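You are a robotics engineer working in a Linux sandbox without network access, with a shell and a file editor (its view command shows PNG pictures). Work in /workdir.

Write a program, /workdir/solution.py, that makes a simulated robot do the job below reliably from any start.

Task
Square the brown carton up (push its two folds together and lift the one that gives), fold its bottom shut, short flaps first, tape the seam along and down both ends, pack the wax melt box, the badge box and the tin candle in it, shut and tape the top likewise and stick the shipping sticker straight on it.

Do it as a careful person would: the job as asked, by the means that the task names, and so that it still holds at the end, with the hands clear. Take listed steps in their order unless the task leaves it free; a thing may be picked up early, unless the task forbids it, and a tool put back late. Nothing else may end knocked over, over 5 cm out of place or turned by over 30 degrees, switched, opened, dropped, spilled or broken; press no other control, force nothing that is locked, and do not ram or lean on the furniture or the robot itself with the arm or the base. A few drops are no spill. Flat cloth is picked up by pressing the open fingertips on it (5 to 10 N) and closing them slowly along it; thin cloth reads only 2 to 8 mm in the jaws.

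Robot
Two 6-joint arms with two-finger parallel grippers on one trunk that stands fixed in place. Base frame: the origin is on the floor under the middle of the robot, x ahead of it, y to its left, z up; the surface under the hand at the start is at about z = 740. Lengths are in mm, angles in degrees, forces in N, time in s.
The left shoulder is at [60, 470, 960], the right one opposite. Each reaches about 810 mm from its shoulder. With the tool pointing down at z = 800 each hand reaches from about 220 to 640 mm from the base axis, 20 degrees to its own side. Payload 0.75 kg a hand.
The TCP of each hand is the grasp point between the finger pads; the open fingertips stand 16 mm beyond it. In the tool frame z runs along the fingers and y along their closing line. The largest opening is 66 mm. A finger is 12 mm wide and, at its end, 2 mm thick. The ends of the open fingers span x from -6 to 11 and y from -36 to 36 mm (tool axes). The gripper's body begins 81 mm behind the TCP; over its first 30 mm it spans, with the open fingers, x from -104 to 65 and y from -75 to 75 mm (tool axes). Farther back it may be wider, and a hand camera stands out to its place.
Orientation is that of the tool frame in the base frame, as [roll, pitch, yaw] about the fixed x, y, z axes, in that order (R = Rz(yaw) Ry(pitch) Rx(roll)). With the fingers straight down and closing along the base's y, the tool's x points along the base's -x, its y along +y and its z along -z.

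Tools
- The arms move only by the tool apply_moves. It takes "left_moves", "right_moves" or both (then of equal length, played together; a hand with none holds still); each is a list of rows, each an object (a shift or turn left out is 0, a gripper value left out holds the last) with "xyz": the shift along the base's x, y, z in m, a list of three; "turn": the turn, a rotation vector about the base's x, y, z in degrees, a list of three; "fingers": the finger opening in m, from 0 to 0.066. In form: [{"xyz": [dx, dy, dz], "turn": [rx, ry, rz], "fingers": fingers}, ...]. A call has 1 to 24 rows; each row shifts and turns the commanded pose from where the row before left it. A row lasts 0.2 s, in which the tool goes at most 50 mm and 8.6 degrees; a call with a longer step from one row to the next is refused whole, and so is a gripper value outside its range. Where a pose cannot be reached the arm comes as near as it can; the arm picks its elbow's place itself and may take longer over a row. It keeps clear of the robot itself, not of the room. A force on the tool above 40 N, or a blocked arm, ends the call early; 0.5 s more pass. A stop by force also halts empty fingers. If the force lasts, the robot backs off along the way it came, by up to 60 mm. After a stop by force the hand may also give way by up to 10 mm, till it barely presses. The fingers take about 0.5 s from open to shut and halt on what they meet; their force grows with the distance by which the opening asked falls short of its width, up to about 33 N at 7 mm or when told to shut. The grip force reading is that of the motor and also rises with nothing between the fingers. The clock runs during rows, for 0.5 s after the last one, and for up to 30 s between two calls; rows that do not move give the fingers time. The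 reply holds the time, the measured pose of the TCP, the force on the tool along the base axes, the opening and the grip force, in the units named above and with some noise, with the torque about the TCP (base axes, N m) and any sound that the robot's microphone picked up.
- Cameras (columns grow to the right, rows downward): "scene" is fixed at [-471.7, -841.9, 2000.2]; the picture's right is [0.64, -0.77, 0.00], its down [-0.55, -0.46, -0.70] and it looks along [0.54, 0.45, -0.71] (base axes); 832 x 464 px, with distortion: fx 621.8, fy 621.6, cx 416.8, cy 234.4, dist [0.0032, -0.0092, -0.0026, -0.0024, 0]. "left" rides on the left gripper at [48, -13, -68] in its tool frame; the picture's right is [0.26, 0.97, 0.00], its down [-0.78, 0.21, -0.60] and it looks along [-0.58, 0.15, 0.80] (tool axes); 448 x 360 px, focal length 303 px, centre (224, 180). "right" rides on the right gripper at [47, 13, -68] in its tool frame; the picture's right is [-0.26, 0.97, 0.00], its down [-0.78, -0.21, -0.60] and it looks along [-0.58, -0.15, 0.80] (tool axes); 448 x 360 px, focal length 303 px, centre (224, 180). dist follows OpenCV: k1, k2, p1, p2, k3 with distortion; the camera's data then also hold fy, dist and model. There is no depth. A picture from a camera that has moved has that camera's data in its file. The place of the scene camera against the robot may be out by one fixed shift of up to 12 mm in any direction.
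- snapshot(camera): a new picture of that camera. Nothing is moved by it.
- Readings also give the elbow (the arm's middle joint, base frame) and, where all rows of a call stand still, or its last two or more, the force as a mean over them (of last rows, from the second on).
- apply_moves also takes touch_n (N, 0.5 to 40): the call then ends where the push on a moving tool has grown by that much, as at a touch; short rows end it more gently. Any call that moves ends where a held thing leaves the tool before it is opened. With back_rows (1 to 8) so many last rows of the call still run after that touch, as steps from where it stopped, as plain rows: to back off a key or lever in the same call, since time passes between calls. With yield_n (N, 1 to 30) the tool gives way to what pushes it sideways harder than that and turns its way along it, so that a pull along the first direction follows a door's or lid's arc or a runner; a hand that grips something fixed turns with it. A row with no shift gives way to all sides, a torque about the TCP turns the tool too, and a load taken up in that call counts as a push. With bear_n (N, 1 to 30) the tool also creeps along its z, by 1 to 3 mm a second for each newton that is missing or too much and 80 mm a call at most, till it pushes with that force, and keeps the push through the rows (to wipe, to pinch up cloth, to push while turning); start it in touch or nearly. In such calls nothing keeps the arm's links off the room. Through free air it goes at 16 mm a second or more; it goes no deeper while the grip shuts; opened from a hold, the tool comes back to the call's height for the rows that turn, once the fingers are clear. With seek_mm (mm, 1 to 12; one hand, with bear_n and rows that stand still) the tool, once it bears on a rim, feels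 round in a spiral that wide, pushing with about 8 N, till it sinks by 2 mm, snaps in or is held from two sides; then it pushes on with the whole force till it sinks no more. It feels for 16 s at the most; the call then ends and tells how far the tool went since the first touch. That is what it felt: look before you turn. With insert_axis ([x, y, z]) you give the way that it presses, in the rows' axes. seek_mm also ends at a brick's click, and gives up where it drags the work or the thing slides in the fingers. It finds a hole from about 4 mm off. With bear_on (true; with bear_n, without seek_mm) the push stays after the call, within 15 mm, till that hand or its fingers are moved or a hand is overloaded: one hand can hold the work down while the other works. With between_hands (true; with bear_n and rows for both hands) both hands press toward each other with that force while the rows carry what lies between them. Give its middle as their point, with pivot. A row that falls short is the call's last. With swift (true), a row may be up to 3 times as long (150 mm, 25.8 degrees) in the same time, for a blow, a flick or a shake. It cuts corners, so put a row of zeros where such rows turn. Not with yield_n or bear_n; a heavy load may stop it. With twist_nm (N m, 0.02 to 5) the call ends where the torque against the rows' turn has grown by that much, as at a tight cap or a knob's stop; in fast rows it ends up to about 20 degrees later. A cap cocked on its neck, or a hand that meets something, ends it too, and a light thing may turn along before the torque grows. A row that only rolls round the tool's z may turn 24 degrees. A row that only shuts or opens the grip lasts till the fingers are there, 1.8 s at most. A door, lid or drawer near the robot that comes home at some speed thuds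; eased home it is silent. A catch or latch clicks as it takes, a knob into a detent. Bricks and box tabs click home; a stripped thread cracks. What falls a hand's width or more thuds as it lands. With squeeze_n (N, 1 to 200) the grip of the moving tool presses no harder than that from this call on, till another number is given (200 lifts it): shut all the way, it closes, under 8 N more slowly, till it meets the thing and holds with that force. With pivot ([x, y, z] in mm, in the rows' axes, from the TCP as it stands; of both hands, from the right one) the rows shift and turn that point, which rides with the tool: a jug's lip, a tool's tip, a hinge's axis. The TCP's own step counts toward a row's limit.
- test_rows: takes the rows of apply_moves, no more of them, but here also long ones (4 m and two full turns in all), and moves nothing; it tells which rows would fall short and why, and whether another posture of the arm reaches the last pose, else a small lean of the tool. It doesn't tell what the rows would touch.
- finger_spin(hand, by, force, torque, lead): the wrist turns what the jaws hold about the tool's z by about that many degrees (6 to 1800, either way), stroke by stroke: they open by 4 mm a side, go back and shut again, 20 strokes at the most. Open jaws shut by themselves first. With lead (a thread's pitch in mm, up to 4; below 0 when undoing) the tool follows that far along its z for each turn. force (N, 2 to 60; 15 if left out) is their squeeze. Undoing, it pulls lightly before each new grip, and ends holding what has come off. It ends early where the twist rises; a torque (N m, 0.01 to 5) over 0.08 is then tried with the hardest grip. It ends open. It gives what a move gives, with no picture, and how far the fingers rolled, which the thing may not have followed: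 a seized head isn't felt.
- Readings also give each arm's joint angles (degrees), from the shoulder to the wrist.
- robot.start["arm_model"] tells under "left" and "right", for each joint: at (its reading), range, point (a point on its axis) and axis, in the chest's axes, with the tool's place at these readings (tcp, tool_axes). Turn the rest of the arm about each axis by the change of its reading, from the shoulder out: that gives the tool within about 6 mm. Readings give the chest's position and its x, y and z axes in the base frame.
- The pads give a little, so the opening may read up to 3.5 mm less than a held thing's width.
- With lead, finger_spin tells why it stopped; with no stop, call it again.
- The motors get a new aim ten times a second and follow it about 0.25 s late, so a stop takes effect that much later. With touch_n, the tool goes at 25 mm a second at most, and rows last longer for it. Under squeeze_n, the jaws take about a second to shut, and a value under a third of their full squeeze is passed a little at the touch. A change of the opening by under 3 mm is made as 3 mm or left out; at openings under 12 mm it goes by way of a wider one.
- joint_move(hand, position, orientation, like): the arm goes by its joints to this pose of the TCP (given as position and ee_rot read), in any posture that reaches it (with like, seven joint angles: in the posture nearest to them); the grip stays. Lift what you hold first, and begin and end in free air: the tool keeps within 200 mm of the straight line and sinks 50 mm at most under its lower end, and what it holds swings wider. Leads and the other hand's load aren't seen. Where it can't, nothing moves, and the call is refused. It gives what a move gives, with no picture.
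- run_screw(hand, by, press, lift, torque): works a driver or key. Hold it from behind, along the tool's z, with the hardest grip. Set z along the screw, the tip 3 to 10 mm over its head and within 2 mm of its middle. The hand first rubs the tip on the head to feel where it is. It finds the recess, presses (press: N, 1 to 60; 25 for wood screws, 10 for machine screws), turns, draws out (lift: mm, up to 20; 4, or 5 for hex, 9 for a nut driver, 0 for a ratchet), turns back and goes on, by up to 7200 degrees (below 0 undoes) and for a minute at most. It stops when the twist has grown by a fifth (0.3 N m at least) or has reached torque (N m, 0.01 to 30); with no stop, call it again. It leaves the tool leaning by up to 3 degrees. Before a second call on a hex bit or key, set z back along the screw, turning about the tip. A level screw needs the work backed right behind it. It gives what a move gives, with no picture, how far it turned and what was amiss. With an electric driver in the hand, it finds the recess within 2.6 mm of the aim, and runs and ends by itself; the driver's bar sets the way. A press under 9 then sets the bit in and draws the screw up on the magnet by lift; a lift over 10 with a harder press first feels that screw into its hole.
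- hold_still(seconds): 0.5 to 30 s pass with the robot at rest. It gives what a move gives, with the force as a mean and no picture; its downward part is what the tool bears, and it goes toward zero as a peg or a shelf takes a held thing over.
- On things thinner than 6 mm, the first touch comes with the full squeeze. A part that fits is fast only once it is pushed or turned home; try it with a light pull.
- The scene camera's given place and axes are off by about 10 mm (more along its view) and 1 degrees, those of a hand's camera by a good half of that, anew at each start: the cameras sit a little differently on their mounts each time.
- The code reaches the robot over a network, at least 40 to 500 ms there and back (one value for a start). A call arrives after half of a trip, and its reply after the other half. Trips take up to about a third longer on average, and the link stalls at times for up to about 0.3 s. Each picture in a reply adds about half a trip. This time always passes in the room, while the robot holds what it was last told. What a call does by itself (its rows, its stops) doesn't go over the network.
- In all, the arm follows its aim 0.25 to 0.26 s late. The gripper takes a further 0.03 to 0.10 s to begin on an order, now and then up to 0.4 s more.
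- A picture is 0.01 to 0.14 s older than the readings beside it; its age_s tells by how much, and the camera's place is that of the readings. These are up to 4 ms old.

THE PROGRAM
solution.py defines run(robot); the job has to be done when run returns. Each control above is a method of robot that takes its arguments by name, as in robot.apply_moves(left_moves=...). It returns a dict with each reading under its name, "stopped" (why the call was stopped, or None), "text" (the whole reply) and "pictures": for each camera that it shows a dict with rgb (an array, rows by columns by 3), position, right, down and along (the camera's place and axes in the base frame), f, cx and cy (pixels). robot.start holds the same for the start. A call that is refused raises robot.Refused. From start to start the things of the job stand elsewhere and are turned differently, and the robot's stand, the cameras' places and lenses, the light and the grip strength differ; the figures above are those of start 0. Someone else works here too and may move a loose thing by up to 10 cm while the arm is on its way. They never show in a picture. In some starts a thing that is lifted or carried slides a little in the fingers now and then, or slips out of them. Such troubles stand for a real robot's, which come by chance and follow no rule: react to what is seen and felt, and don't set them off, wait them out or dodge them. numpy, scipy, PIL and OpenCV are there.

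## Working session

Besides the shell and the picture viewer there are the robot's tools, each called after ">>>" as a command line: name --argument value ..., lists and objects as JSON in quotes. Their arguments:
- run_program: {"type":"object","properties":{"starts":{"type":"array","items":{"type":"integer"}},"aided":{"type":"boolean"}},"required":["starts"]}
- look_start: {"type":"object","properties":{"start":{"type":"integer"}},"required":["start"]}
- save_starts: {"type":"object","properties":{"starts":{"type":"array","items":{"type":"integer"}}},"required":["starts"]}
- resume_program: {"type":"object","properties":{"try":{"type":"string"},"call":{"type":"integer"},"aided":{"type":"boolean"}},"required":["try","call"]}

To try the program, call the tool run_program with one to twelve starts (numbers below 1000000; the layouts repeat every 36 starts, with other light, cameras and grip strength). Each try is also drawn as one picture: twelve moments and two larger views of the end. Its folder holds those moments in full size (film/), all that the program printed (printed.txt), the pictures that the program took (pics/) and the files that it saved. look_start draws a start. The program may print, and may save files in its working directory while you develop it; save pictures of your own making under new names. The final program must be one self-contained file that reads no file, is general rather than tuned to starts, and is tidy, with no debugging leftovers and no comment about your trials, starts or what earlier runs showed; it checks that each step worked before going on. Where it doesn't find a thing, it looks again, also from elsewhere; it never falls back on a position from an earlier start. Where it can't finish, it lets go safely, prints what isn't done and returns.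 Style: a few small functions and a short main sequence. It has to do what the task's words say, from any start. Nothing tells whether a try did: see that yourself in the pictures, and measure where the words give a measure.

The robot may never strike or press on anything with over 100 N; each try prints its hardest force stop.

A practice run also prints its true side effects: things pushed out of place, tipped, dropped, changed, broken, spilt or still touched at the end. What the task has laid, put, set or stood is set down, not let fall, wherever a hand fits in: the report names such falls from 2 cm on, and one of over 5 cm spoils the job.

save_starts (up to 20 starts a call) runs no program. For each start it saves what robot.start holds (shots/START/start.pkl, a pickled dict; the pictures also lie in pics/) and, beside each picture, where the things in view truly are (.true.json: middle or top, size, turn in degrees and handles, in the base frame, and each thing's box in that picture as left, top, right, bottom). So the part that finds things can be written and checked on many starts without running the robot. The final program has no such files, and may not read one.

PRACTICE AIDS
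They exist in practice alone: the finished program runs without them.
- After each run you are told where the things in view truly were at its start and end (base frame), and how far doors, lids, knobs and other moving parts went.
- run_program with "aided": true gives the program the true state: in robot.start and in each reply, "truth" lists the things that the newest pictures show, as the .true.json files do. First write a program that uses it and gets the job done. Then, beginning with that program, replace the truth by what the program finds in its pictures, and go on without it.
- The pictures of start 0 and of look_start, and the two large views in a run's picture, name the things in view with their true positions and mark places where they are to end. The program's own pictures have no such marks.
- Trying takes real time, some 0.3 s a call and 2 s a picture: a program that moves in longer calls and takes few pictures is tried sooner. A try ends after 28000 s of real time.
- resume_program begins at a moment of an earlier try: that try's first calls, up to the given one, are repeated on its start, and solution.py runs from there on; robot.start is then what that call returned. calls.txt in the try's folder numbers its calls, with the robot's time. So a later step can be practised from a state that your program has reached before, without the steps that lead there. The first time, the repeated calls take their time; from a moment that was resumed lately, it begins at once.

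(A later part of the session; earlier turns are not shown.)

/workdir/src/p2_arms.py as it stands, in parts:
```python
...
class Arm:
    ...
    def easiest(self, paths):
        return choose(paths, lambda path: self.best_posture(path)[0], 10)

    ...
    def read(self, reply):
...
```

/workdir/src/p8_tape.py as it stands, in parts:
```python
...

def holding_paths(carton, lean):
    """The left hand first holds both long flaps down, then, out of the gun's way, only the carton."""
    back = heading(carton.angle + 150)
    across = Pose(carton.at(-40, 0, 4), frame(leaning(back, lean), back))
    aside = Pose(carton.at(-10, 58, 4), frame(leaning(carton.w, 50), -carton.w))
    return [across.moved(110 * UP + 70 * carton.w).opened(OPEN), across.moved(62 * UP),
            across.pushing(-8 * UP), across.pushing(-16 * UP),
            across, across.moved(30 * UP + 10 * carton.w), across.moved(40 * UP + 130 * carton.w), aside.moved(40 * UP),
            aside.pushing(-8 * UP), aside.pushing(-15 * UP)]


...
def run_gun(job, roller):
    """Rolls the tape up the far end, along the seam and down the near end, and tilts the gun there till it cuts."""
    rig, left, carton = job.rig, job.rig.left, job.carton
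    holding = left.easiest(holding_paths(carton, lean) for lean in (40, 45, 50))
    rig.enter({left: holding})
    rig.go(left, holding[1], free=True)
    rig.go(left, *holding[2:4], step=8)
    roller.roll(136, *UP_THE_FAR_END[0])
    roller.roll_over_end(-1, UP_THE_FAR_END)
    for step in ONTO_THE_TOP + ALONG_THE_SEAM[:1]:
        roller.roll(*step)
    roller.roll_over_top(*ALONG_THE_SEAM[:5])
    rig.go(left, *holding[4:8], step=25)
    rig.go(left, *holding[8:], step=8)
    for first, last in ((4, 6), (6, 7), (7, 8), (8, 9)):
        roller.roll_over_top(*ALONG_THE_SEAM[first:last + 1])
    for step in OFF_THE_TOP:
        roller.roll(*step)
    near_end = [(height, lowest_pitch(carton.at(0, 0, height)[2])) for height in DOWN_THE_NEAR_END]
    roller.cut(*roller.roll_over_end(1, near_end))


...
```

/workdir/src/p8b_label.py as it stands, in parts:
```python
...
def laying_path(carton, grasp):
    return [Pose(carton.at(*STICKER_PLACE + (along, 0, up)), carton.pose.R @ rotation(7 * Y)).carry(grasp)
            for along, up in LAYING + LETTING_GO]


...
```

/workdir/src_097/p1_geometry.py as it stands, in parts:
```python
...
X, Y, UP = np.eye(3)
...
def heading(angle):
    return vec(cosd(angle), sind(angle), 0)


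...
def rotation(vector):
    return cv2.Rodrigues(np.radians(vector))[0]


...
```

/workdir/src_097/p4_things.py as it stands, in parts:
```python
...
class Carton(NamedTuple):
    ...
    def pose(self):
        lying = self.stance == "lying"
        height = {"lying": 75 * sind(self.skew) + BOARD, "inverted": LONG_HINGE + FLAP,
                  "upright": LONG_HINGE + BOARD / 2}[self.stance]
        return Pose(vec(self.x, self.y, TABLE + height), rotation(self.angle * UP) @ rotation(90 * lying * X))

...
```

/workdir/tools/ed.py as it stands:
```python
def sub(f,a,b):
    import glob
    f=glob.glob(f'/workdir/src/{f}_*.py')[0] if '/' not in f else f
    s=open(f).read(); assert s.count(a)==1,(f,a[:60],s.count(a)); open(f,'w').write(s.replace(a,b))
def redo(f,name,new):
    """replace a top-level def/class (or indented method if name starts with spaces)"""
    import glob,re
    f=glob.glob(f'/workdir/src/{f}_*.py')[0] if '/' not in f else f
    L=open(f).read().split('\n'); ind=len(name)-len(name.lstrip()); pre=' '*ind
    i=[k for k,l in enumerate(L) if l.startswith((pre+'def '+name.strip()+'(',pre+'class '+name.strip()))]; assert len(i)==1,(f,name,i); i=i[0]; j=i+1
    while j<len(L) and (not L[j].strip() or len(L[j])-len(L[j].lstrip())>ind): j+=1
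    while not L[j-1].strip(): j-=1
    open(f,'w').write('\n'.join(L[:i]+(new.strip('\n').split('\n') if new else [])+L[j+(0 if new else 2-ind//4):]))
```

```bash
cd /workdir && cat src/p3_vision.py && cat src/p4_things.py
```

```text
# ---------------------------------------------------------------- cameras

def camera_pose(picture):
    return Pose(vec(*picture["position"]), frame(vec(*picture["along"]), vec(*picture["right"])))


def nudge(pose, error):
    return pose.carry(Pose(error[:3], rotation(error[3:])))


class View:
    """A picture with the calibrated place of its camera."""

    def __init__(self, rig, arm, picture):
        self.rig, self.arm, self.q = rig, arm, arm.q if arm else None
        self.rgb, self.given = picture["rgb"], camera_pose(picture)
        self.focal = vec(picture["f"], picture.get("fy", picture["f"]))
        self.middle = vec(picture["cx"], picture["cy"]) - .5
        self.distortion = vec(*picture.get("dist", [0] * 5))
        self.place()

    def place(self):
        arm = self.arm
        self.camera = arm.true(self.q).carry(arm.mount) if arm else nudge(self.given, self.rig.scene_error)

    def project(self, points):
        local = (points - self.camera.p) @ self.camera.R
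        x, y = np.moveaxis(local[..., :2] / np.maximum(local[..., 2:], 1), -1, 0)
        k1, k2, p1, p2, k3 = self.distortion
        r = np.minimum(x * x + y * y, 1.5)
        bent = [x * k + 2 * p1 * x * y + p2 * (r + 2 * x * x), y * k + 2 * p2 * x * y + p1 * (r + 2 * y * y)]
        return self.middle + self.focal * np.stack(bent, -1)

    def short_of(self, x):
        """Which pixels look down past the table's level at less than that x."""
        normal = vec(self.camera.p[2] - TABLE, 0, x - self.camera.p[0]) @ self.camera.R
        rows, columns = np.ogrid[:self.rgb.shape[0], :self.rgb.shape[1]]
        right, down = (columns - self.middle[0]) / self.focal[0], (rows - self.middle[1]) / self.focal[1]
        return right * normal[0] + down * normal[1] + normal[2] < 0

    def local_rays(self, pixels):
        flat = cv2.undistortPoints(((pixels - self.middle) / self.focal).reshape(-1, 1, 2), np.eye(3), self.distortion)
        rays = np.c_[flat[:, 0], np.ones(len(flat))]
        return rays / norm(rays, axis=1)[:, None]


def features(view):
    grey = cv2.cvtColor(view.rgb, cv2.COLOR_RGB2GRAY)
    bright = cv2.blur(grey, (15, 15)) > .45 * np.percentile(grey, 85)
    finder = cv2.SIFT_create(1200, contrastThreshold=.02, enable_precise_upscale=True)
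    keys, codes = finder.detectAndCompute(grey, np.uint8(bright))
    return np.array([key.pt for key in keys]).reshape(-1, 2), codes


def track_features(views):
    """Spots seen in three or more views (in two, if there are few): for each sighting its view, its spot and its ray."""
    found = [features(view) for view in views]
    first = np.cumsum([0] + [len(pixels) for pixels, _ in found])
    links = []
    for (i, (a, codes_a)), (j, (b, codes_b)) in itertools.combinations(enumerate(found), 2):
        if min(len(a), len(b)) < 12:
            continue
        pairs = np.array([(m.queryIdx, m.trainIdx) for m, n in cv2.BFMatcher().knnMatch(codes_a, codes_b, 2)
                          if m.distance < .75 * n.distance and norm(a[m.queryIdx] - b[m.trainIdx]) > 3])
        if len(pairs) >= 12:
            agree = cv2.findHomography(a[pairs[:, 0]], b[pairs[:, 1]], cv2.RANSAC, 2)[1].ravel() > 0
            if agree.sum() >= 12:
                links += list(pairs[agree] + first[[i, j]])
    if not links:
        raise Trouble("the views have nothing in common")
    graph = coo_matrix((np.ones(len(links)), np.array(links).T), shape=(first[-1], first[-1]))
    spot = connected_components(graph, directed=False)[1]
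    seen_in = np.repeat(np.arange(len(views)), np.diff(first))
    rays = np.vstack([view.local_rays(pixels) for view, (pixels, _) in zip(views, found) if len(pixels)])
    keep = np.bincount(spot)[spot] >= (3 if len(views) > 9 else 2)
    return seen_in[keep], np.unique(spot[keep], return_inverse=True)[1], rays[keep]


def triangulate(origins, rays, spot, weights):
    across = (np.eye(3) - rays[:, :, None] * rays[:, None]) * weights[:, None, None]
    left, right = np.zeros((spot.max() + 1, 3, 3)), np.zeros((spot.max() + 1, 3, 1))
    np.add.at(left, spot, across)
    np.add.at(right, spot, across @ origins[:, :, None])
    return np.linalg.solve(left + 1e-9 * np.eye(3), right)[..., 0]


ARM_DOUBT = vec(1, .4, .4, 3, 2, 2, 8, 8, 8, 4, 4, 4, .5, .5, .5)  # joints, shoulder, camera mount
SCENE_DOUBT = vec(12, 12, 20, 1, 1, 1)


def calibrate(rig, views):
    """Finds the joint offsets and camera mounts that make all views agree; gives the spots seen."""
    seen_in, spot, local = track_features(views)
    doubt = np.r_[ARM_DOUBT, ARM_DOUBT, SCENE_DOUBT]
    weights = np.ones(len(spot))

    def misses(errors):
        for arm, error in zip(rig.arms, errors[:30].reshape(2, 15)):
            arm.offsets, arm.shift, arm.mount = error[:6], error[6:9], nudge(arm.given_mount, error[9:])
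        rig.scene_error = errors[30:]
        for view in views:
            view.place()
        origins = np.array([view.camera.p for view in views])[seen_in]
        axes = np.array([view.camera.R for view in views])[seen_in]
        spots = triangulate(origins, np.einsum("nij,nj->ni", axes, local), spot, weights)
        sight = np.einsum("nji,nj->ni", axes, spots[spot] - origins)
        return 300 * (sight / norm(sight, axis=1)[:, None] - local)[:, :2], spots

    def cost(errors):
        pixels = misses(errors)[0] * np.sqrt(weights)[:, None]
        at_work = [arm.true(q).p - arm.forward(q).p for arm in rig.arms for q in [vec(45, 25, 90, 0, 65, 45)]]
        return np.r_[pixels.ravel(), errors / doubt, np.ravel(at_work) / 2]

    errors = np.zeros(len(doubt))
    for tolerance in (6, 3, 1.5, 1, .7, .7, None):
        errors = least_squares(cost, errors, x_scale=doubt, max_nfev=4).x
        pixels, spots = misses(errors)
        if tolerance:
            weights = 1 / (1 + (norm(pixels, axis=1) / tolerance) ** 2) ** 2
    return spots[np.bincount(spot, weights) > 1]


# ---------------------------------------------------------------- finding things

COLOURS = {  # log(red / green) and log(green / blue), against those of the table
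    "table": (0, 0), "white": (-.05, -.12), "wall": (-.2, -.08), "card": (.17, .23), "tape": (.38, .6),
    "red": (.95, .06), "yellow": (.18, .85), "pink": (.55, -.3), "rose": (.25, -.2), "teal": (-.55, -.14)}
WHITE, CARD = ("white", "wall"), ("card", "tape")
TABLE_GRID = np.stack(np.meshgrid(np.arange(170., 700, 4), np.arange(-850., 460, 4), [TABLE], indexing="ij"), -1)[:, :, 0]


def tones(view):
    """For each pixel its two colour ratios and its brightness."""
    r, g, b = np.moveaxis(np.log(cv2.GaussianBlur(view.rgb.astype("f4"), (0, 0), .6) + 4), -1, 0)
    return np.dstack([r - g, g - b, np.maximum(np.maximum(r, g), b)])


def sample(image, pixels, outside=0):
    return map_coordinates(image, [pixels[..., 1], pixels[..., 0]], order=1, cval=outside)


def table_tone(views):
    seen = np.vstack([np.stack([sample(layer, view.project(TABLE_GRID[::4, ::4])).ravel()
                                for layer in np.moveaxis(tones(view), -1, 0)], -1) for view in views])
    seen = seen[(seen[:, 2] > 0) & (abs(seen[:, 0] - .04) < .12) & (abs(seen[:, 1] - .11) < .12)]
    return np.median(seen[seen[:, 2] > np.percentile(seen[:, 2], 90) - .25], axis=0)


@lru_cache(maxsize=12)
def paint(view):
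    """How far each pixel belongs to each colour, and how reddish, light and dark (as the robot and the feeder) it is."""
    tone = np.float32(tones(view) - view.rig.table_tones[view.arm])
    far = np.stack([norm(tone[..., :2] - np.float32(colour), axis=-1) for colour in COLOURS.values()])
    share = np.exp((far.min(0) - far) / .06)
    layers = dict(zip(COLOURS, share / share.sum(0)))
    grey = layers["table"] + layers["white"] + layers["wall"]
    dark = np.clip((-.5 - .7 * (1 - grey) - tone[..., 2]) / .35, 0, 1)
    glaring = (tone[..., 2] > 0) & (tone[..., 0] < .2)
    layers["yellow"] = np.maximum(layers["yellow"], glaring * np.clip((tone[..., 1] - tone[..., 0] - .08) / .1, 0, 1))
    layers.update(dark=dark, light=tone[..., 2], redness=tone[..., 0])
    return {name: np.int16(1000 * values) for name, values in layers.items()}


def layer(view, *names):
    return sum(np.float32(paint(view)[name]) for name in names) / 1000


def masks(view, colours):
    """Where the colours show, with the print on them filled in, and where the robot or the floor spoils the view."""
    dark = layer(view, "dark")
    hidden = np.float32(cv2.blur(dark, (3, 3)) > .45)
    if "dark" in colours:
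        return dark, 0 * hidden
    shown = layer(view, *colours) * (1 - dark)
    if "table" in colours:
        return shown, hidden
    if "card" in colours:  # the floor may be as brown: an edge against it is of use, but is not missed
        return shown, np.maximum(hidden, .2 * view.short_of(view.rig.table_front))
    if "white" in colours:
        shown = np.clip((shown - .25) / .35, 0, 1)
        return np.maximum(shown, binary_fill_holes(shown > .5)), view.arm.finger_mask if view.arm else hidden
    return np.maximum(shown, binary_fill_holes(shown > .5) & (dark + layer(view, "card") * (1 - dark) < .5)), hidden


def outline(view, parts):
    """Marks along the parts' outer contour (as blends of two corners, with normals), and the area inside it."""
    height, width = view.rgb.shape[:2]
    inside, marks, first = np.zeros((height, width), np.uint8), [], 0
    for part in parts:
        corners = view.project(part)
        hull = cv2.convexHull(corners.astype("f4"), returnPoints=False)[:, 0]
        cv2.fillConvexPoly(inside, np.int32(np.clip(corners[hull], -3000, 3000) * 16), 1, shift=4)
        for a, b in zip(hull, np.roll(hull, -1)):
            edge = corners[b] - corners[a]
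            count = int(min(norm(edge) / 5 + .7, 60))
            marks += [(first + a, first + b, (k + .5) / count, *unit([edge[1], -edge[0]])) for k in range(count)]
        first += len(part)
    marks = np.reshape(marks, (-1, 5))
    beyond = mark_pixels(view, parts, marks) + 2.5 * marks[:, 3:]
    return marks[sample(inside, beyond, 1) == 0], inside


def mark_pixels(view, parts, marks):
    corners, blend = np.vstack(parts), marks[:, 2:3]
    return view.project(corners[marks[:, 0].astype(int)] * (1 - blend) + corners[marks[:, 1].astype(int)] * blend)


def find_edges(view, parts, shown, hidden, reach):
    """Searches across the contour for the colour's edge: the marks that found it, where, and how many could."""
    marks, inside = outline(view, parts)
    start, normals = mark_pixels(view, parts, marks), marks[:, 3:]
    reach = max(2, round(reach * view.focal[0] / norm(parts[0].mean(0) - view.camera.p)))
    steps = np.arange(-reach - 2, reach + 2.1, .5)
    line = start[:, None] + steps[:, None] * normals[:, None]
    value, blocked = sample(shown, line), sample(hidden, line, 1) > .3
    blocked = blocked[:, :-8] | blocked[:, 4:-4] | blocked[:, 8:]
    drop = (value[:, :-8] - value[:, 8:] + value[:, 2:-6] - value[:, 6:-2]) * ~blocked
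    best = np.argmax(drop * (1 - .3 * abs(steps[4:-4]) / reach), axis=1)
    near = drop ** 2 * (drop > 0) * (abs(np.arange(drop.shape[1]) - best[:, None]) <= 3)
    edge = start + normals * (near @ steps[4:-4] / (near.sum(1) + 1e-9))[:, None]
    found = drop[np.arange(len(drop)), best] > .8
    could = ~blocked[:, 2 * reach] & (found | (sample(hidden, start) < .1))
    area = (inside > 0) & (hidden < .3)
    return marks[found], edge[found], (could.sum(), found.sum(), area.sum(), shown[area].sum())


def fit(shape, guess, doubt, views, colours, reaches=(20, 12, 7, 4, 2.5)):
    """The numbers that lay shape(numbers) on the colours' outline in all views, and how well it lies (0 to 1)."""
    layers = [masks(view, colours) for view in views]
    guess, doubt, errors = vec(*guess), vec(*doubt), np.zeros(len(guess))

    def misses(errors):
        parts = shape(guess + errors * doubt)
        off = np.concatenate([((mark_pixels(view, parts, marks) - edges) * marks[:, 3:]).sum(1)
                              for view, (marks, edges, _) in zip(views, found)])
        scale = max(.7, reach / 5)
        return np.r_[np.sign(off) * scale * np.sqrt(np.log1p((off / scale) ** 2)), errors]

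    for reach in reaches:
        parts = shape(guess + errors * doubt)
        found = [find_edges(view, parts, *pair, reach) for view, pair in zip(views, layers)]
        errors = least_squares(misses, errors, max_nfev=8).x
    could, did, area, filled = np.sum([counts for _, _, counts in found], axis=0)
    return guess + errors * doubt, did / (could + 10) * np.sqrt(filled / (area + 1))


def best_fit(shape, guesses, doubt, views, colours):
    rough = [fit(shape, guess, doubt, views, colours, (30, 20, 12, 5)) for guess in guesses]
    return fit(shape, max(rough, key=lambda result: result[1])[0], doubt, views, colours, (7, 4, 2.5))


def votes(views, colours, height):
    """For each place of the grid, at that height, the share of the views that show the colours there."""
    total, counts = 0, .5
    for view in views:
        shown, hidden = masks(view, colours)
        pixels = view.project(TABLE_GRID + height * UP)
        open_view = sample(hidden, pixels, 1) < .1
        total, counts = total + open_view * sample(shown, pixels), counts + open_view
    return np.float32(total / counts)


def spot(views, colours, height, size):
    """The place over the table where most views show the colours; a sticker must also have dark around it."""
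    def score(colours):
        return cv2.GaussianBlur(votes(views, colours, height) ** 2, (0, 0), size / 12, borderType=cv2.BORDER_CONSTANT)

    total = score(colours) * (score(("dark",)) if "white" in colours else 1)
    return TABLE_GRID[np.unravel_index(np.argmax(total), total.shape)]


def table_edges(views):
    """The x of the table's front edge and the y of its left one, as far as the grid goes."""
    seen, x, y = votes(views, ("table",), 0) > .4, TABLE_GRID[:, 0, 0], TABLE_GRID[0, :, 1]
    return x[np.argmax(seen[:, y > -100].mean(1) > .25)], y[::-1][np.argmax(seen[x > 300].mean(0)[::-1] > .25)]


class Thing:
    """A rigid thing on the table, with the parts that show its colours on either face and those that take up room."""

    def __init__(self, name, colours, size, period=180, faces=None, solids=None, sure=.35, also=()):
        self.name, self.size, self.period, self.sure = name, vec(*size), period, sure
        self.own_colours, self.colours = colours, colours + also
        self.solids = solids or [block(ZERO, size)]
        self.faces = faces or {0: self.solids}
        self.pose = None

    def lying(self, x, y, angle, roll=0):
        return on_table(x, y, angle, self.size[2] / 2).carry(Pose(ZERO, rotation(roll * X)))

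    def locate(self, views, same_face=False):
        """Fits the thing where it was last seen and, if that is doubtful, anywhere; tells whether it was found."""
        face = self.pose and 180 * (self.pose.R[2, 2] < 0)

        def fit_from(guesses, roll):
            numbers, quality = best_fit(lambda n: placed(self.lying(*n, roll), self.faces[roll]), guesses, (30, 30, 30),
                                        views, self.colours)
            return self.lying(*numbers, roll), quality

        def fits():
            if self.pose:
                yield fit_from([(*self.pose.p[:2], bearing(self.pose.R[:, 0]))], face)
            for roll in [face] if same_face else self.faces:
                mark = self.faces[roll][0] @ rotation(roll * X).T
                centre = spot(views, self.own_colours, self.size[2] / 2 + mark[:, 2].max() - 5, self.size[1])
                angles = np.arange(self.period // 30) * 30 - self.period / 2
                yield fit_from([(*(centre - rotation(a * UP) @ mark.mean(0))[:2], a) for a in angles], roll)

        pose, quality = choose(fits(), lambda result: result[1], max(.6, self.sure + .1))
        if quality > self.sure:
            self.pose = pose
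        return quality > self.sure


BOARD = 3.5
HALF_LENGTH, HALF_WIDTH = 106.75, 76.75  # from the carton's middle to its flaps' hinges
LONG_HINGE, SHORT_HINGE, FLAP = 51, 47, 75


class Carton(NamedTuple):
    """The carton's state. Its flap angles are those of the upper end, counted inwards from upright."""
    x: float
    y: float
    angle: float
    skew: float = 90
    right: float = 0
    far: float = 0
    left: float = 0
    near: float = 0
    stance: str = "lying"  # then "inverted", then "upright"

    @property
    def u(self):
        """Along the seam, towards the 'far' short flap."""
        return heading(self.angle)

    @property
    def w(self):
        """Across the seam, towards the 'left' long flap."""
        return heading(self.angle + 90)

    @property
    def pose(self):
        lying = self.stance == "lying"
        height = {"lying": 75 * sind(self.skew) + BOARD, "inverted": LONG_HINGE + FLAP,
                  "upright": LONG_HINGE + BOARD / 2}[self.stance]
        return Pose(vec(self.x, self.y, TABLE + height), rotation(self.angle * UP) @ rotation(90 * lying * X))

    def at(self, along, across, height):
        """A point given from the middle of the shut top, or of the table under the lying carton."""
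        level = TABLE if self.stance == "lying" else self.pose.p[2] + LONG_HINGE + BOARD / 2
        return vec(self.x, self.y, level + height) + along * self.u + across * self.w

    def parts(self):
        slant = 75 * heading(self.skew)
        corners = [-105 * X - slant, 105 * X - slant, 105 * X + slant, -105 * X + slant]
        parts = []
        for k, upper in enumerate((self.right, self.far, self.left, self.near)):
            a, side = corners[k], corners[(k + 1) % 4] - corners[k]
            along, hinge = unit(side), (LONG_HINGE, SHORT_HINGE)[k % 2]
            out = np.cross(along, UP)
            parts.append(slab(a - hinge * UP, side, 2 * hinge * UP, BOARD * out))
            for end, fold in ((UP, upper), (-UP, 90 * (self.stance == "upright"))):
                face = out * cosd(fold) + end * sind(fold)
                root = a + 3 * along + hinge * end + BOARD / 2 * (out - face)
                parts.append(slab(root, side - 6 * along, FLAP * (end * cosd(fold) - out * sind(fold)), BOARD * face))
        return placed(self.pose, parts)

    def put(self, place):
        return self._replace(x=place[0], y=place[1], angle=place[2])

    def squared(self, skew=88):
        """The lying carton with its floor where it is and another skew."""
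        x, y, _ = self.at(75 * (cosd(skew) - cosd(self.skew)), 0, 0)
        return self._replace(x=x, y=y, skew=skew)

    def is_at(self, place, distance=10, turn=5):
        return np.hypot(self.x - place[0], self.y - place[1]) < distance and abs(wrap(self.angle - place[2])) < turn


def fit_carton(views, guesses):
    """The state that lies best on the pictures, starting from each guess, and how well it lies."""
    def refine(carton, reaches):
        free = [carton.stance != "lying" and fold < (80, 60)[k % 2] for k, fold in enumerate(carton[4:8])]
        doubt = (25, 25, 15, 2 if carton.skew < 8 else 15, *np.where(free, 20, .01))
        numbers, quality = fit(lambda n: Carton(*n, carton.stance).parts(), carton[:8], doubt, views,
                               CARD, reaches)
        return Carton(*numbers, carton.stance), quality

    fits = [refine(refine(guess, (30, 20, 12))[0], (7, 4, 2.5)) for guess in guesses]
    return max(fits, key=lambda result: result[1] + .04 * (result is fits[0]))


def place_carton(views, carton):
    """The same for a carton that can only have been shifted, a little or far."""
    place, quality = max((fit(lambda n: carton.put(n).parts(), carton[:3], (25, 25, 15), views, CARD, reaches)
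                          for reaches in ((7, 4, 2.5), (30, 20, 12, 7, 4, 2.5))), key=lambda result: result[1])
    return carton.put(place), quality


def find_flat_carton(views):
    """Its outline gives its place; the slots between the upper layer's flaps tell which fold is which."""
    x, y, _ = spot(views, ("card",), 5, 250)
    carton, quality = fit_carton(views, [Carton(x, y, angle, 2) for angle in range(-180, 0, 30)])

    def slot_light(candidate):
        across = np.r_[-115:-55:6, 60:120:6]
        lines = np.array([[candidate.at(along, b, 9) for b in across] for along in range(-36, -23)])
        lights = np.array([sample(layer(view, "light"), view.project(lines)).mean(1) for view in views])
        return (lights.min(1) - np.median(lights, axis=1)).sum()

    return min(carton, carton._replace(angle=wrap(carton.angle + 180)), key=slot_light), quality
```

```bash
cd /workdir && cp -r src src_098pre && python3 - <<'EOF'
exec(open('tools/ed.py').read())
sub('p8','''def holding_paths(carton, lean):''','''def holding_path(carton, side, lean):''')
sub('p8','''    back = heading(carton.angle + 150)
''','''    back = heading(carton.angle + side)
''')
sub('p8','''left.easiest(holding_paths(carton, lean) for lean in (40, 45, 50))''','''left.easiest(holding_path(carton, side, lean) for side in (150, 135, 120) for lean in (40, 45, 50))''')
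sub('p8b','''carton.pose.R @ rotation(7 * Y))''','''carton.pose.R @ rotation(7 * Y + 1.5 * UP))''')
EOF
grep -n "holding_path" -r src tools | head; cat src/p5_job.py; cat src/p6_goods.py
```

```text
src/p8_tape.py:152:def holding_path(carton, side, lean):
src/p8_tape.py:247:    holding = left.easiest(holding_path(carton, side, lean) for side in (150, 135, 120) for lean in (40, 45, 50))


# ---------------------------------------------------------------- looking

def look(rig, arm, eye, target, rolls=range(0, 360, 20)):
    """Aims the arm's camera from eye at target, with the nearest of the rolls; gives its picture, if it can."""
    level = frame(target - eye, np.cross(target - eye, UP))
    cameras = [Pose(eye, level @ rotation(roll * UP) @ rotation(-6 * X)) for roll in rolls]
    poses = [camera.carry(arm.mount.inverse()) for camera in cameras]
    options = [q for pose in poses for q in arm.postures(pose) if arm.follow([pose], q)[0] > 8]
    if not options:
        return []
    rig.jump(arm, min(options, key=lambda q: abs(q - arm.q).max()))
    return [rig.view(arm)]


def look_over_table(rig, x=340):
    views = []
    for arm, y in zip(rig.arms[:1] * 2 + rig.arms[1:] * 2, (30, 280, -220, -520)):
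        views += look(rig, arm, vec(x, y, 1130), vec(420, y, TABLE))
    return views + [rig.view()]


def find_leaflet(rig):
    views = [rig.view()]
    for aside, aim in ((420, -150), (250, -150), (300, 50), (300, -350)):
        for arm in rig.arms:
            views += look(rig, arm, vec(300, aside * arm.side - 100, 1150), vec(700, aim, 850), [0])
        with suppress(Trouble):
            spots = calibrate(rig, views)
            if len(spots) > 10:
                return views, np.median(spots, axis=0)
    raise Trouble("there is no print in view to calibrate the cameras on")


def survey(rig):
    """Calibrates the arms and cameras on the leaflet's print; gives pictures of the whole table."""
    views, leaflet = find_leaflet(rig)
    for arm in rig.arms:
        for back, aside, height, roll in ((380, 60, 1100, 0), (400, 130, 1200, 90), (330, 200, 1060, 180),
                                          (380, 100, 1030, 270), (300, 260, 1130, 45), (420, 220, 1090, -70)):
            eye = vec(max(leaflet[0] - back, 280), np.clip(leaflet[1], -200, 0) + aside * arm.side, height)
            views += look(rig, arm, eye, leaflet, [roll - 20, roll, roll + 20])
        views += look(rig, arm, arm.home + 100 * UP, vec(400, -100, TABLE))
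    table = look_over_table(rig)
    calibrate(rig, views + table)
    for arm in (None, *rig.arms):
        own = [view for view in views + table if view.arm is arm]
        rig.table_tones[arm] = table_tone(own)
        if arm:
            arm.finger_mask = np.float32(cv2.blur(np.min([layer(view, "dark") for view in own], axis=0), (7, 7)) > .15)
    table += [view for view in views if view.arm and view.camera.R[2, 2] < -.6]
    rig.table_front, rig.table_left = table_edges(table)
    return table


class Job:
    """The robot and what it knows of the things on the table."""

    def __init__(self, robot):
        self.rig = Rig(robot)
        self.goods = (Thing("wax melt box", ("yellow",), (100, 52, 32)),
                      Thing("badge box", ("pink", "rose"), (75, 50, 28)),
                      Thing("tin candle", ("teal",), (54, 54, 36), 45, {0: [drum(15 * UP, 27, 6)]}))
        self.gun = Thing("tape gun", ("red",), (306, 125, 58), 360, GUN_FACES, sure=.52, also=("pink",))
        sticker = block(vec(-26, 0, 37.5), (114, 76, .2))
        self.feeder = Thing("sticker", WHITE, (118, 120, 75), 180, {0: [sticker]},
                            [sticker, block(ZERO, (118, 120, 75))], sure=.55)
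        self.packed, self.carton, self.guesses, self.views, self.gun_place = [], None, [], [], None

    def obstacles(self, but=None):
        """What a hand must keep clear of when it takes a thing."""
        things = [thing for thing in (self.feeder, *self.goods) if thing is not but and thing not in self.packed]
        solids = [solid for thing in things for solid in placed(thing.pose, thing.solids)]
        return cKDTree(cloud(solids + self.carton.parts()))

    def room(self, slabs):
        """How far the slabs keep from the label feeder and the tape gun."""
        solids = [solid for thing in (self.feeder, self.gun) for solid in placed(thing.pose, thing.solids)]
        return gap(cKDTree(cloud(solids)), slabs)

    def clear_place(self, places, sweep):
        """The first of the places where there is room for what sweep(place) takes up."""
        return choose(places, lambda place: self.room(sweep(place)), 14)

    def look_at(self, thing):
        """Looks from above and, since glare may hide its colour there, from aside."""
        rig, place = self.rig, thing.pose.p
        arm = rig.left if place[1] > -100 else rig.right
        x, y, _ = place + (arm.home - place) * min(1, 130 / norm((arm.home - place)[:2]))
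        eyes = vec(min(x, 430), y, 1110), vec(370, place[1] + np.copysign(250, y - place[1]), 1110)
        return any(thing.locate(look(rig, arm, eye, place) + [rig.view()]) for eye in eyes)

    def find(self, thing, sweeps=3):
        """Looks for a thing where it was last seen, then all over the table, and once more if it has moved."""
        before = thing.pose
        tries = (thing.locate(look_over_table(self.rig, x)) for x in (340, 270, 400)[:sweeps])
        if not (before and self.look_at(thing) or any(tries)):
            raise Trouble(f"the {thing.name} is nowhere to be seen")
        if not before or norm(thing.pose.p - before.p) > 40:
            self.look_at(thing)

    def expect(self, *outcomes):
        """Tells what the carton will be like if the coming moves work."""
        self.guesses = [*outcomes, self.carton]

    def see_carton(self):
        """The carton as it is now; it is looked at again if the hands have been at it."""
        rig = self.rig
        for eye_x in (340, 260, 420) if self.guesses else ():
            target = self.guesses[0].pose.p
            self.views = [view for arm in rig.arms for view in look(rig, arm, vec(eye_x, arm.home[1] + 40 * arm.side, 1130), target)]
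            self.views.append(rig.view())
            carton, quality = fit_carton(self.views, self.guesses)
            if quality < .6:
                x, y, _ = spot(self.views, ("card",), carton.pose.p[2] - TABLE, 150)
                shifted = [guess.put((x, y, guess.angle + turn)) for guess in self.guesses for turn in (0, -40, 40, 90)]
                carton, quality = fit_carton(self.views, shifted)
            if quality >= .6:
                self.carton, self.guesses = carton, []
                break
        if self.guesses:
            raise Trouble("the carton is not in a state that is recognised")
        return self.carton

    def check_carton(self, views):
        self.expect()
        carton, quality = place_carton(views, self.carton)
        if quality < .35 or not carton.is_at(self.carton[:3], 14, 7):
            raise Trouble("the carton has been moved")

    def approach(self, paths, outcome):
        """Takes the hands to the start of their paths and makes sure that the carton has stayed meanwhile."""
        self.expect()
        self.rig.enter(paths)
        self.check_carton([self.rig.view(arm) for arm in (None, *paths)])
        self.expect(outcome)

    def repeat(self, step, *args, tries=4):
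        """Runs a step, which looks first and tells if all is as it should be already, until it does tell so."""
        trouble = "repeated tries did not work"
        for _ in range(tries + 1):
            try:
                if step(self, *args):
                    return
            except (Trouble, ValueError, cv2.error, self.rig.robot.Refused) as error:
                trouble = error
                self.rig.back_off(*self.rig.arms)
        raise Trouble(trouble)


def find_everything(job):
    views = survey(job.rig)
    for thing in (*job.goods, job.gun, job.feeder):
        if not thing.locate(views):
            job.find(thing)
    job.gun_place = job.gun.pose
    for x in (270, 400, None):
        job.carton, quality = find_flat_carton(views)
        if quality > .6:
            return True
        views = x and look_over_table(job.rig, x)
    raise Trouble("the carton is nowhere to be seen")


# ---------------------------------------------------------------- the goods

PACKING = {  # its place along the seam and above the floor, the hand's lean, and the grip's offset to the leaning side
    "wax melt box": (46, 0, 18, 24), "badge box": (-48, 0, 7, -26), "tin candle": (2, 32, 16, 0)}
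PARKING = [(x, y) for y in range(185, 400, 35) for x in range(265, 590 if y > 310 else 450, 35)]
TIGHT_PARKING = [(x, y) for y in range(175, 420, 15) for x in range(245, 590 if y > 310 else 450, 15)]
HANDING_OVER = [(x, y) for y in (0, 50, -50) for x in (310, 370, 260)]


def carrying_path(good, start, turn, lean, offset, way, tilt=0):
    """From above the good to above the end of the way, whose x axes point to the side that the hand leans to."""
    grasp = Pose((offset - 10 * sind(lean)) * X + (good.size[2] / 2 - 14) * UP, rotation(tilt * X) @ frame(leaning(X, lean), X))
    pick = start.carry(Pose(ZERO, rotation(turn * UP))).carry(grasp)
    way = [pose.carry(grasp) for pose in way]
    over = pick.moved(max(100, way[0].p[2] - pick.p[2] - 20) * UP)
    return [pick.moved(100 * UP).opened(OPEN), pick, over, *way]


def packed_pose(good, carton):
    along, height = PACKING[good.name][:2]
    return on_table(*carton.at(along, 0, 0)[:2], carton.angle + 180, 2 * BOARD + height + good.size[2] / 2)


def packing_paths(good, start, carton):
    along, height, lean, offset = PACKING[good.name]
    end = packed_pose(good, carton)
    inside = end.moved(-10 * (along > 20) * carton.u)
    over = inside.moved((185 - height) * UP)
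    way = [over.moved(170 * Y), over, inside.moved(30 * UP), end.moved(12 * UP), end.moved(-1.5 * UP)]
    return [carrying_path(good, start, turn, lean, offset, way) for turn in range(0, 360, good.period)]


def leeway(arm, path, obstacles, tight=None):
    """The lesser of the hand's room at the pick, or at the tight poses, and the arm's ease along the path."""
    parts = [part for pose in tight or path[1:2] for part in placed(pose, HAND_PARTS)]
    x, _, z = cloud(parts).T
    room = min(gap(obstacles, parts), np.maximum(x - PLATFORM_FRONT, z - PLATFORM_TOP).min() + 3)
    return min(room, arm.best_posture(path)[0]) if room > 1 else room - 50


def carry(job, arm, good, path):
    rig, before = job.rig, good.pose
    rig.make_way(arm)
    rig.enter({arm: path})
    good.locate([rig.view(arm), rig.view()])
    shift, turn = good.pose.p - before.p, wrap(rotvec(good.pose.R @ before.R.T)[2], good.period)
    if norm(shift) > 12 or abs(turn) > 7 and good.period > 90:
        raise Trouble(f"the {good.name} has been moved")
    rig.go(arm, path[1].moved(shift + 40 * UP), free=True)
    rig.go(arm, path[1].moved(shift), step=15, touch_n=18)
    rig.take_hold(arm, good.size[1], squeeze=12)
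    try:
        rig.go(arm, *path[2:-2], step=25, free=True)
        rig.check_hold(arm, good.size[1])
    except Trouble:
        rig.retrace(arm, path[1:-2])
        raise
    rig.strive(arm, *path[-2:], step=6)
    rig.grip(arm, good.size[1] + 10)
    rig.go(arm, *path[-2:2:-1], step=25)
    rig.leave(arm)


def parking_ways(job, good, obstacles):
    """The left hand parks the good; or else the right hand passes it on, or one of them first brings it nearer."""
    left, right = job.rig.arms

    def way(arm, end, turn, lean, tilt=0):
        return arm, end, carrying_path(good, good.pose, turn, lean, 0, [end.moved(z * UP) for z in (100, 12, -1.5)], tilt)

    def roomy(end, margin=25):
        on_top = end.p[0] > job.rig.table_front + 35 and end.p[1] < job.rig.table_left - 35
        return on_top and gap(obstacles, placed(end, good.solids)) > margin

    for arm, places, margin in ((left, PARKING, 25), (right, HANDING_OVER, 25), (left, TIGHT_PARKING, 12)):
        ends = [good.lying(x, y, side) for x, y in sorted(places, key=lambda xy: norm(good.pose.p[:2] - xy))
                for side in (180, 135 * arm.side, 90 * arm.side, 45 * arm.side)]
        fitting = (end for end in ends if roomy(end, margin) and (arm is right or readiness(job, good, end, obstacles) >= 10))
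        ends = list(itertools.islice(fitting, 4))
        for lean, tilt in ((0, 0), (15, 0), (30, 0), (45, 0), (0, 13), (0, -13)):
            yield from (way(arm, end, turn, lean, tilt) for end in ends for turn in range(0, 360, good.period))
    for skew, arm, distance in itertools.product((0, 20, -20), (left, right), (120, 80, 170)):
        x, y, _ = good.pose.p + distance * heading(bearing(arm.shoulder - good.pose.p))
        for turn, lean in itertools.product(range(skew, 340, good.period), (15, 30, 45, 60)):
            end = good.lying(x, y, bearing(good.pose.R[:, 0]) + turn)
            if roomy(end):
                yield way(arm, end, turn, lean)


def readiness(job, good, pose, obstacles):
    carton = Carton(*PACKING_PLACES[0], stance="upright")
    return max(leeway(job.rig.left, path, obstacles) for path in packing_paths(good, pose, carton))


def park(job, good):
    """Puts it out of the carton's way, where the left hand can take it later."""
    job.find(good)
    obstacles = job.obstacles(but=good)
    if good.pose.p[1] > (160 if job.carton.stance == "lying" else 0) and readiness(job, good, good.pose, obstacles) >= 7:
        return True
    arm, end, path = choose(parking_ways(job, good, obstacles), lambda way: leeway(way[0], way[2], obstacles, way[2][1::4]), 8)
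    carry(job, arm, good, path)
    good.pose = end


def share_inside(view, good, carton):
    """How much of the good's colour shows inside the carton, however dim, against all that could."""
    shown = cv2.medianBlur(layer(view, *good.colours), 5) > .5
    inside = outline(view, placed(carton.pose, [block(ZERO, (206, 146, 96))]))[1]
    return (shown * inside).sum() / (outline(view, placed(packed_pose(good, carton), good.faces[0]))[1].sum() + 1)


def is_packed(job, good):
    views = (view for eye in (-25, 10) for view in look(job.rig, job.rig.left, job.carton.at(eye, 0, 240), job.carton.pose.p))
    return any(share_inside(view, good, job.carton) > .12 for view in views)


def pack(job, good):
    left = job.rig.left
    if good in job.packed:
        if is_packed(job, good):
            return True
        job.packed.remove(good)
    job.repeat(drag, PACKING_PLACES)
    job.repeat(park, good)
    obstacles = job.obstacles(but=good)
    path = choose(packing_paths(good, good.pose, job.carton), lambda path: leeway(left, path, obstacles), 12)
    job.packed.append(good)
    job.expect()
    carry(job, left, good, path)
```

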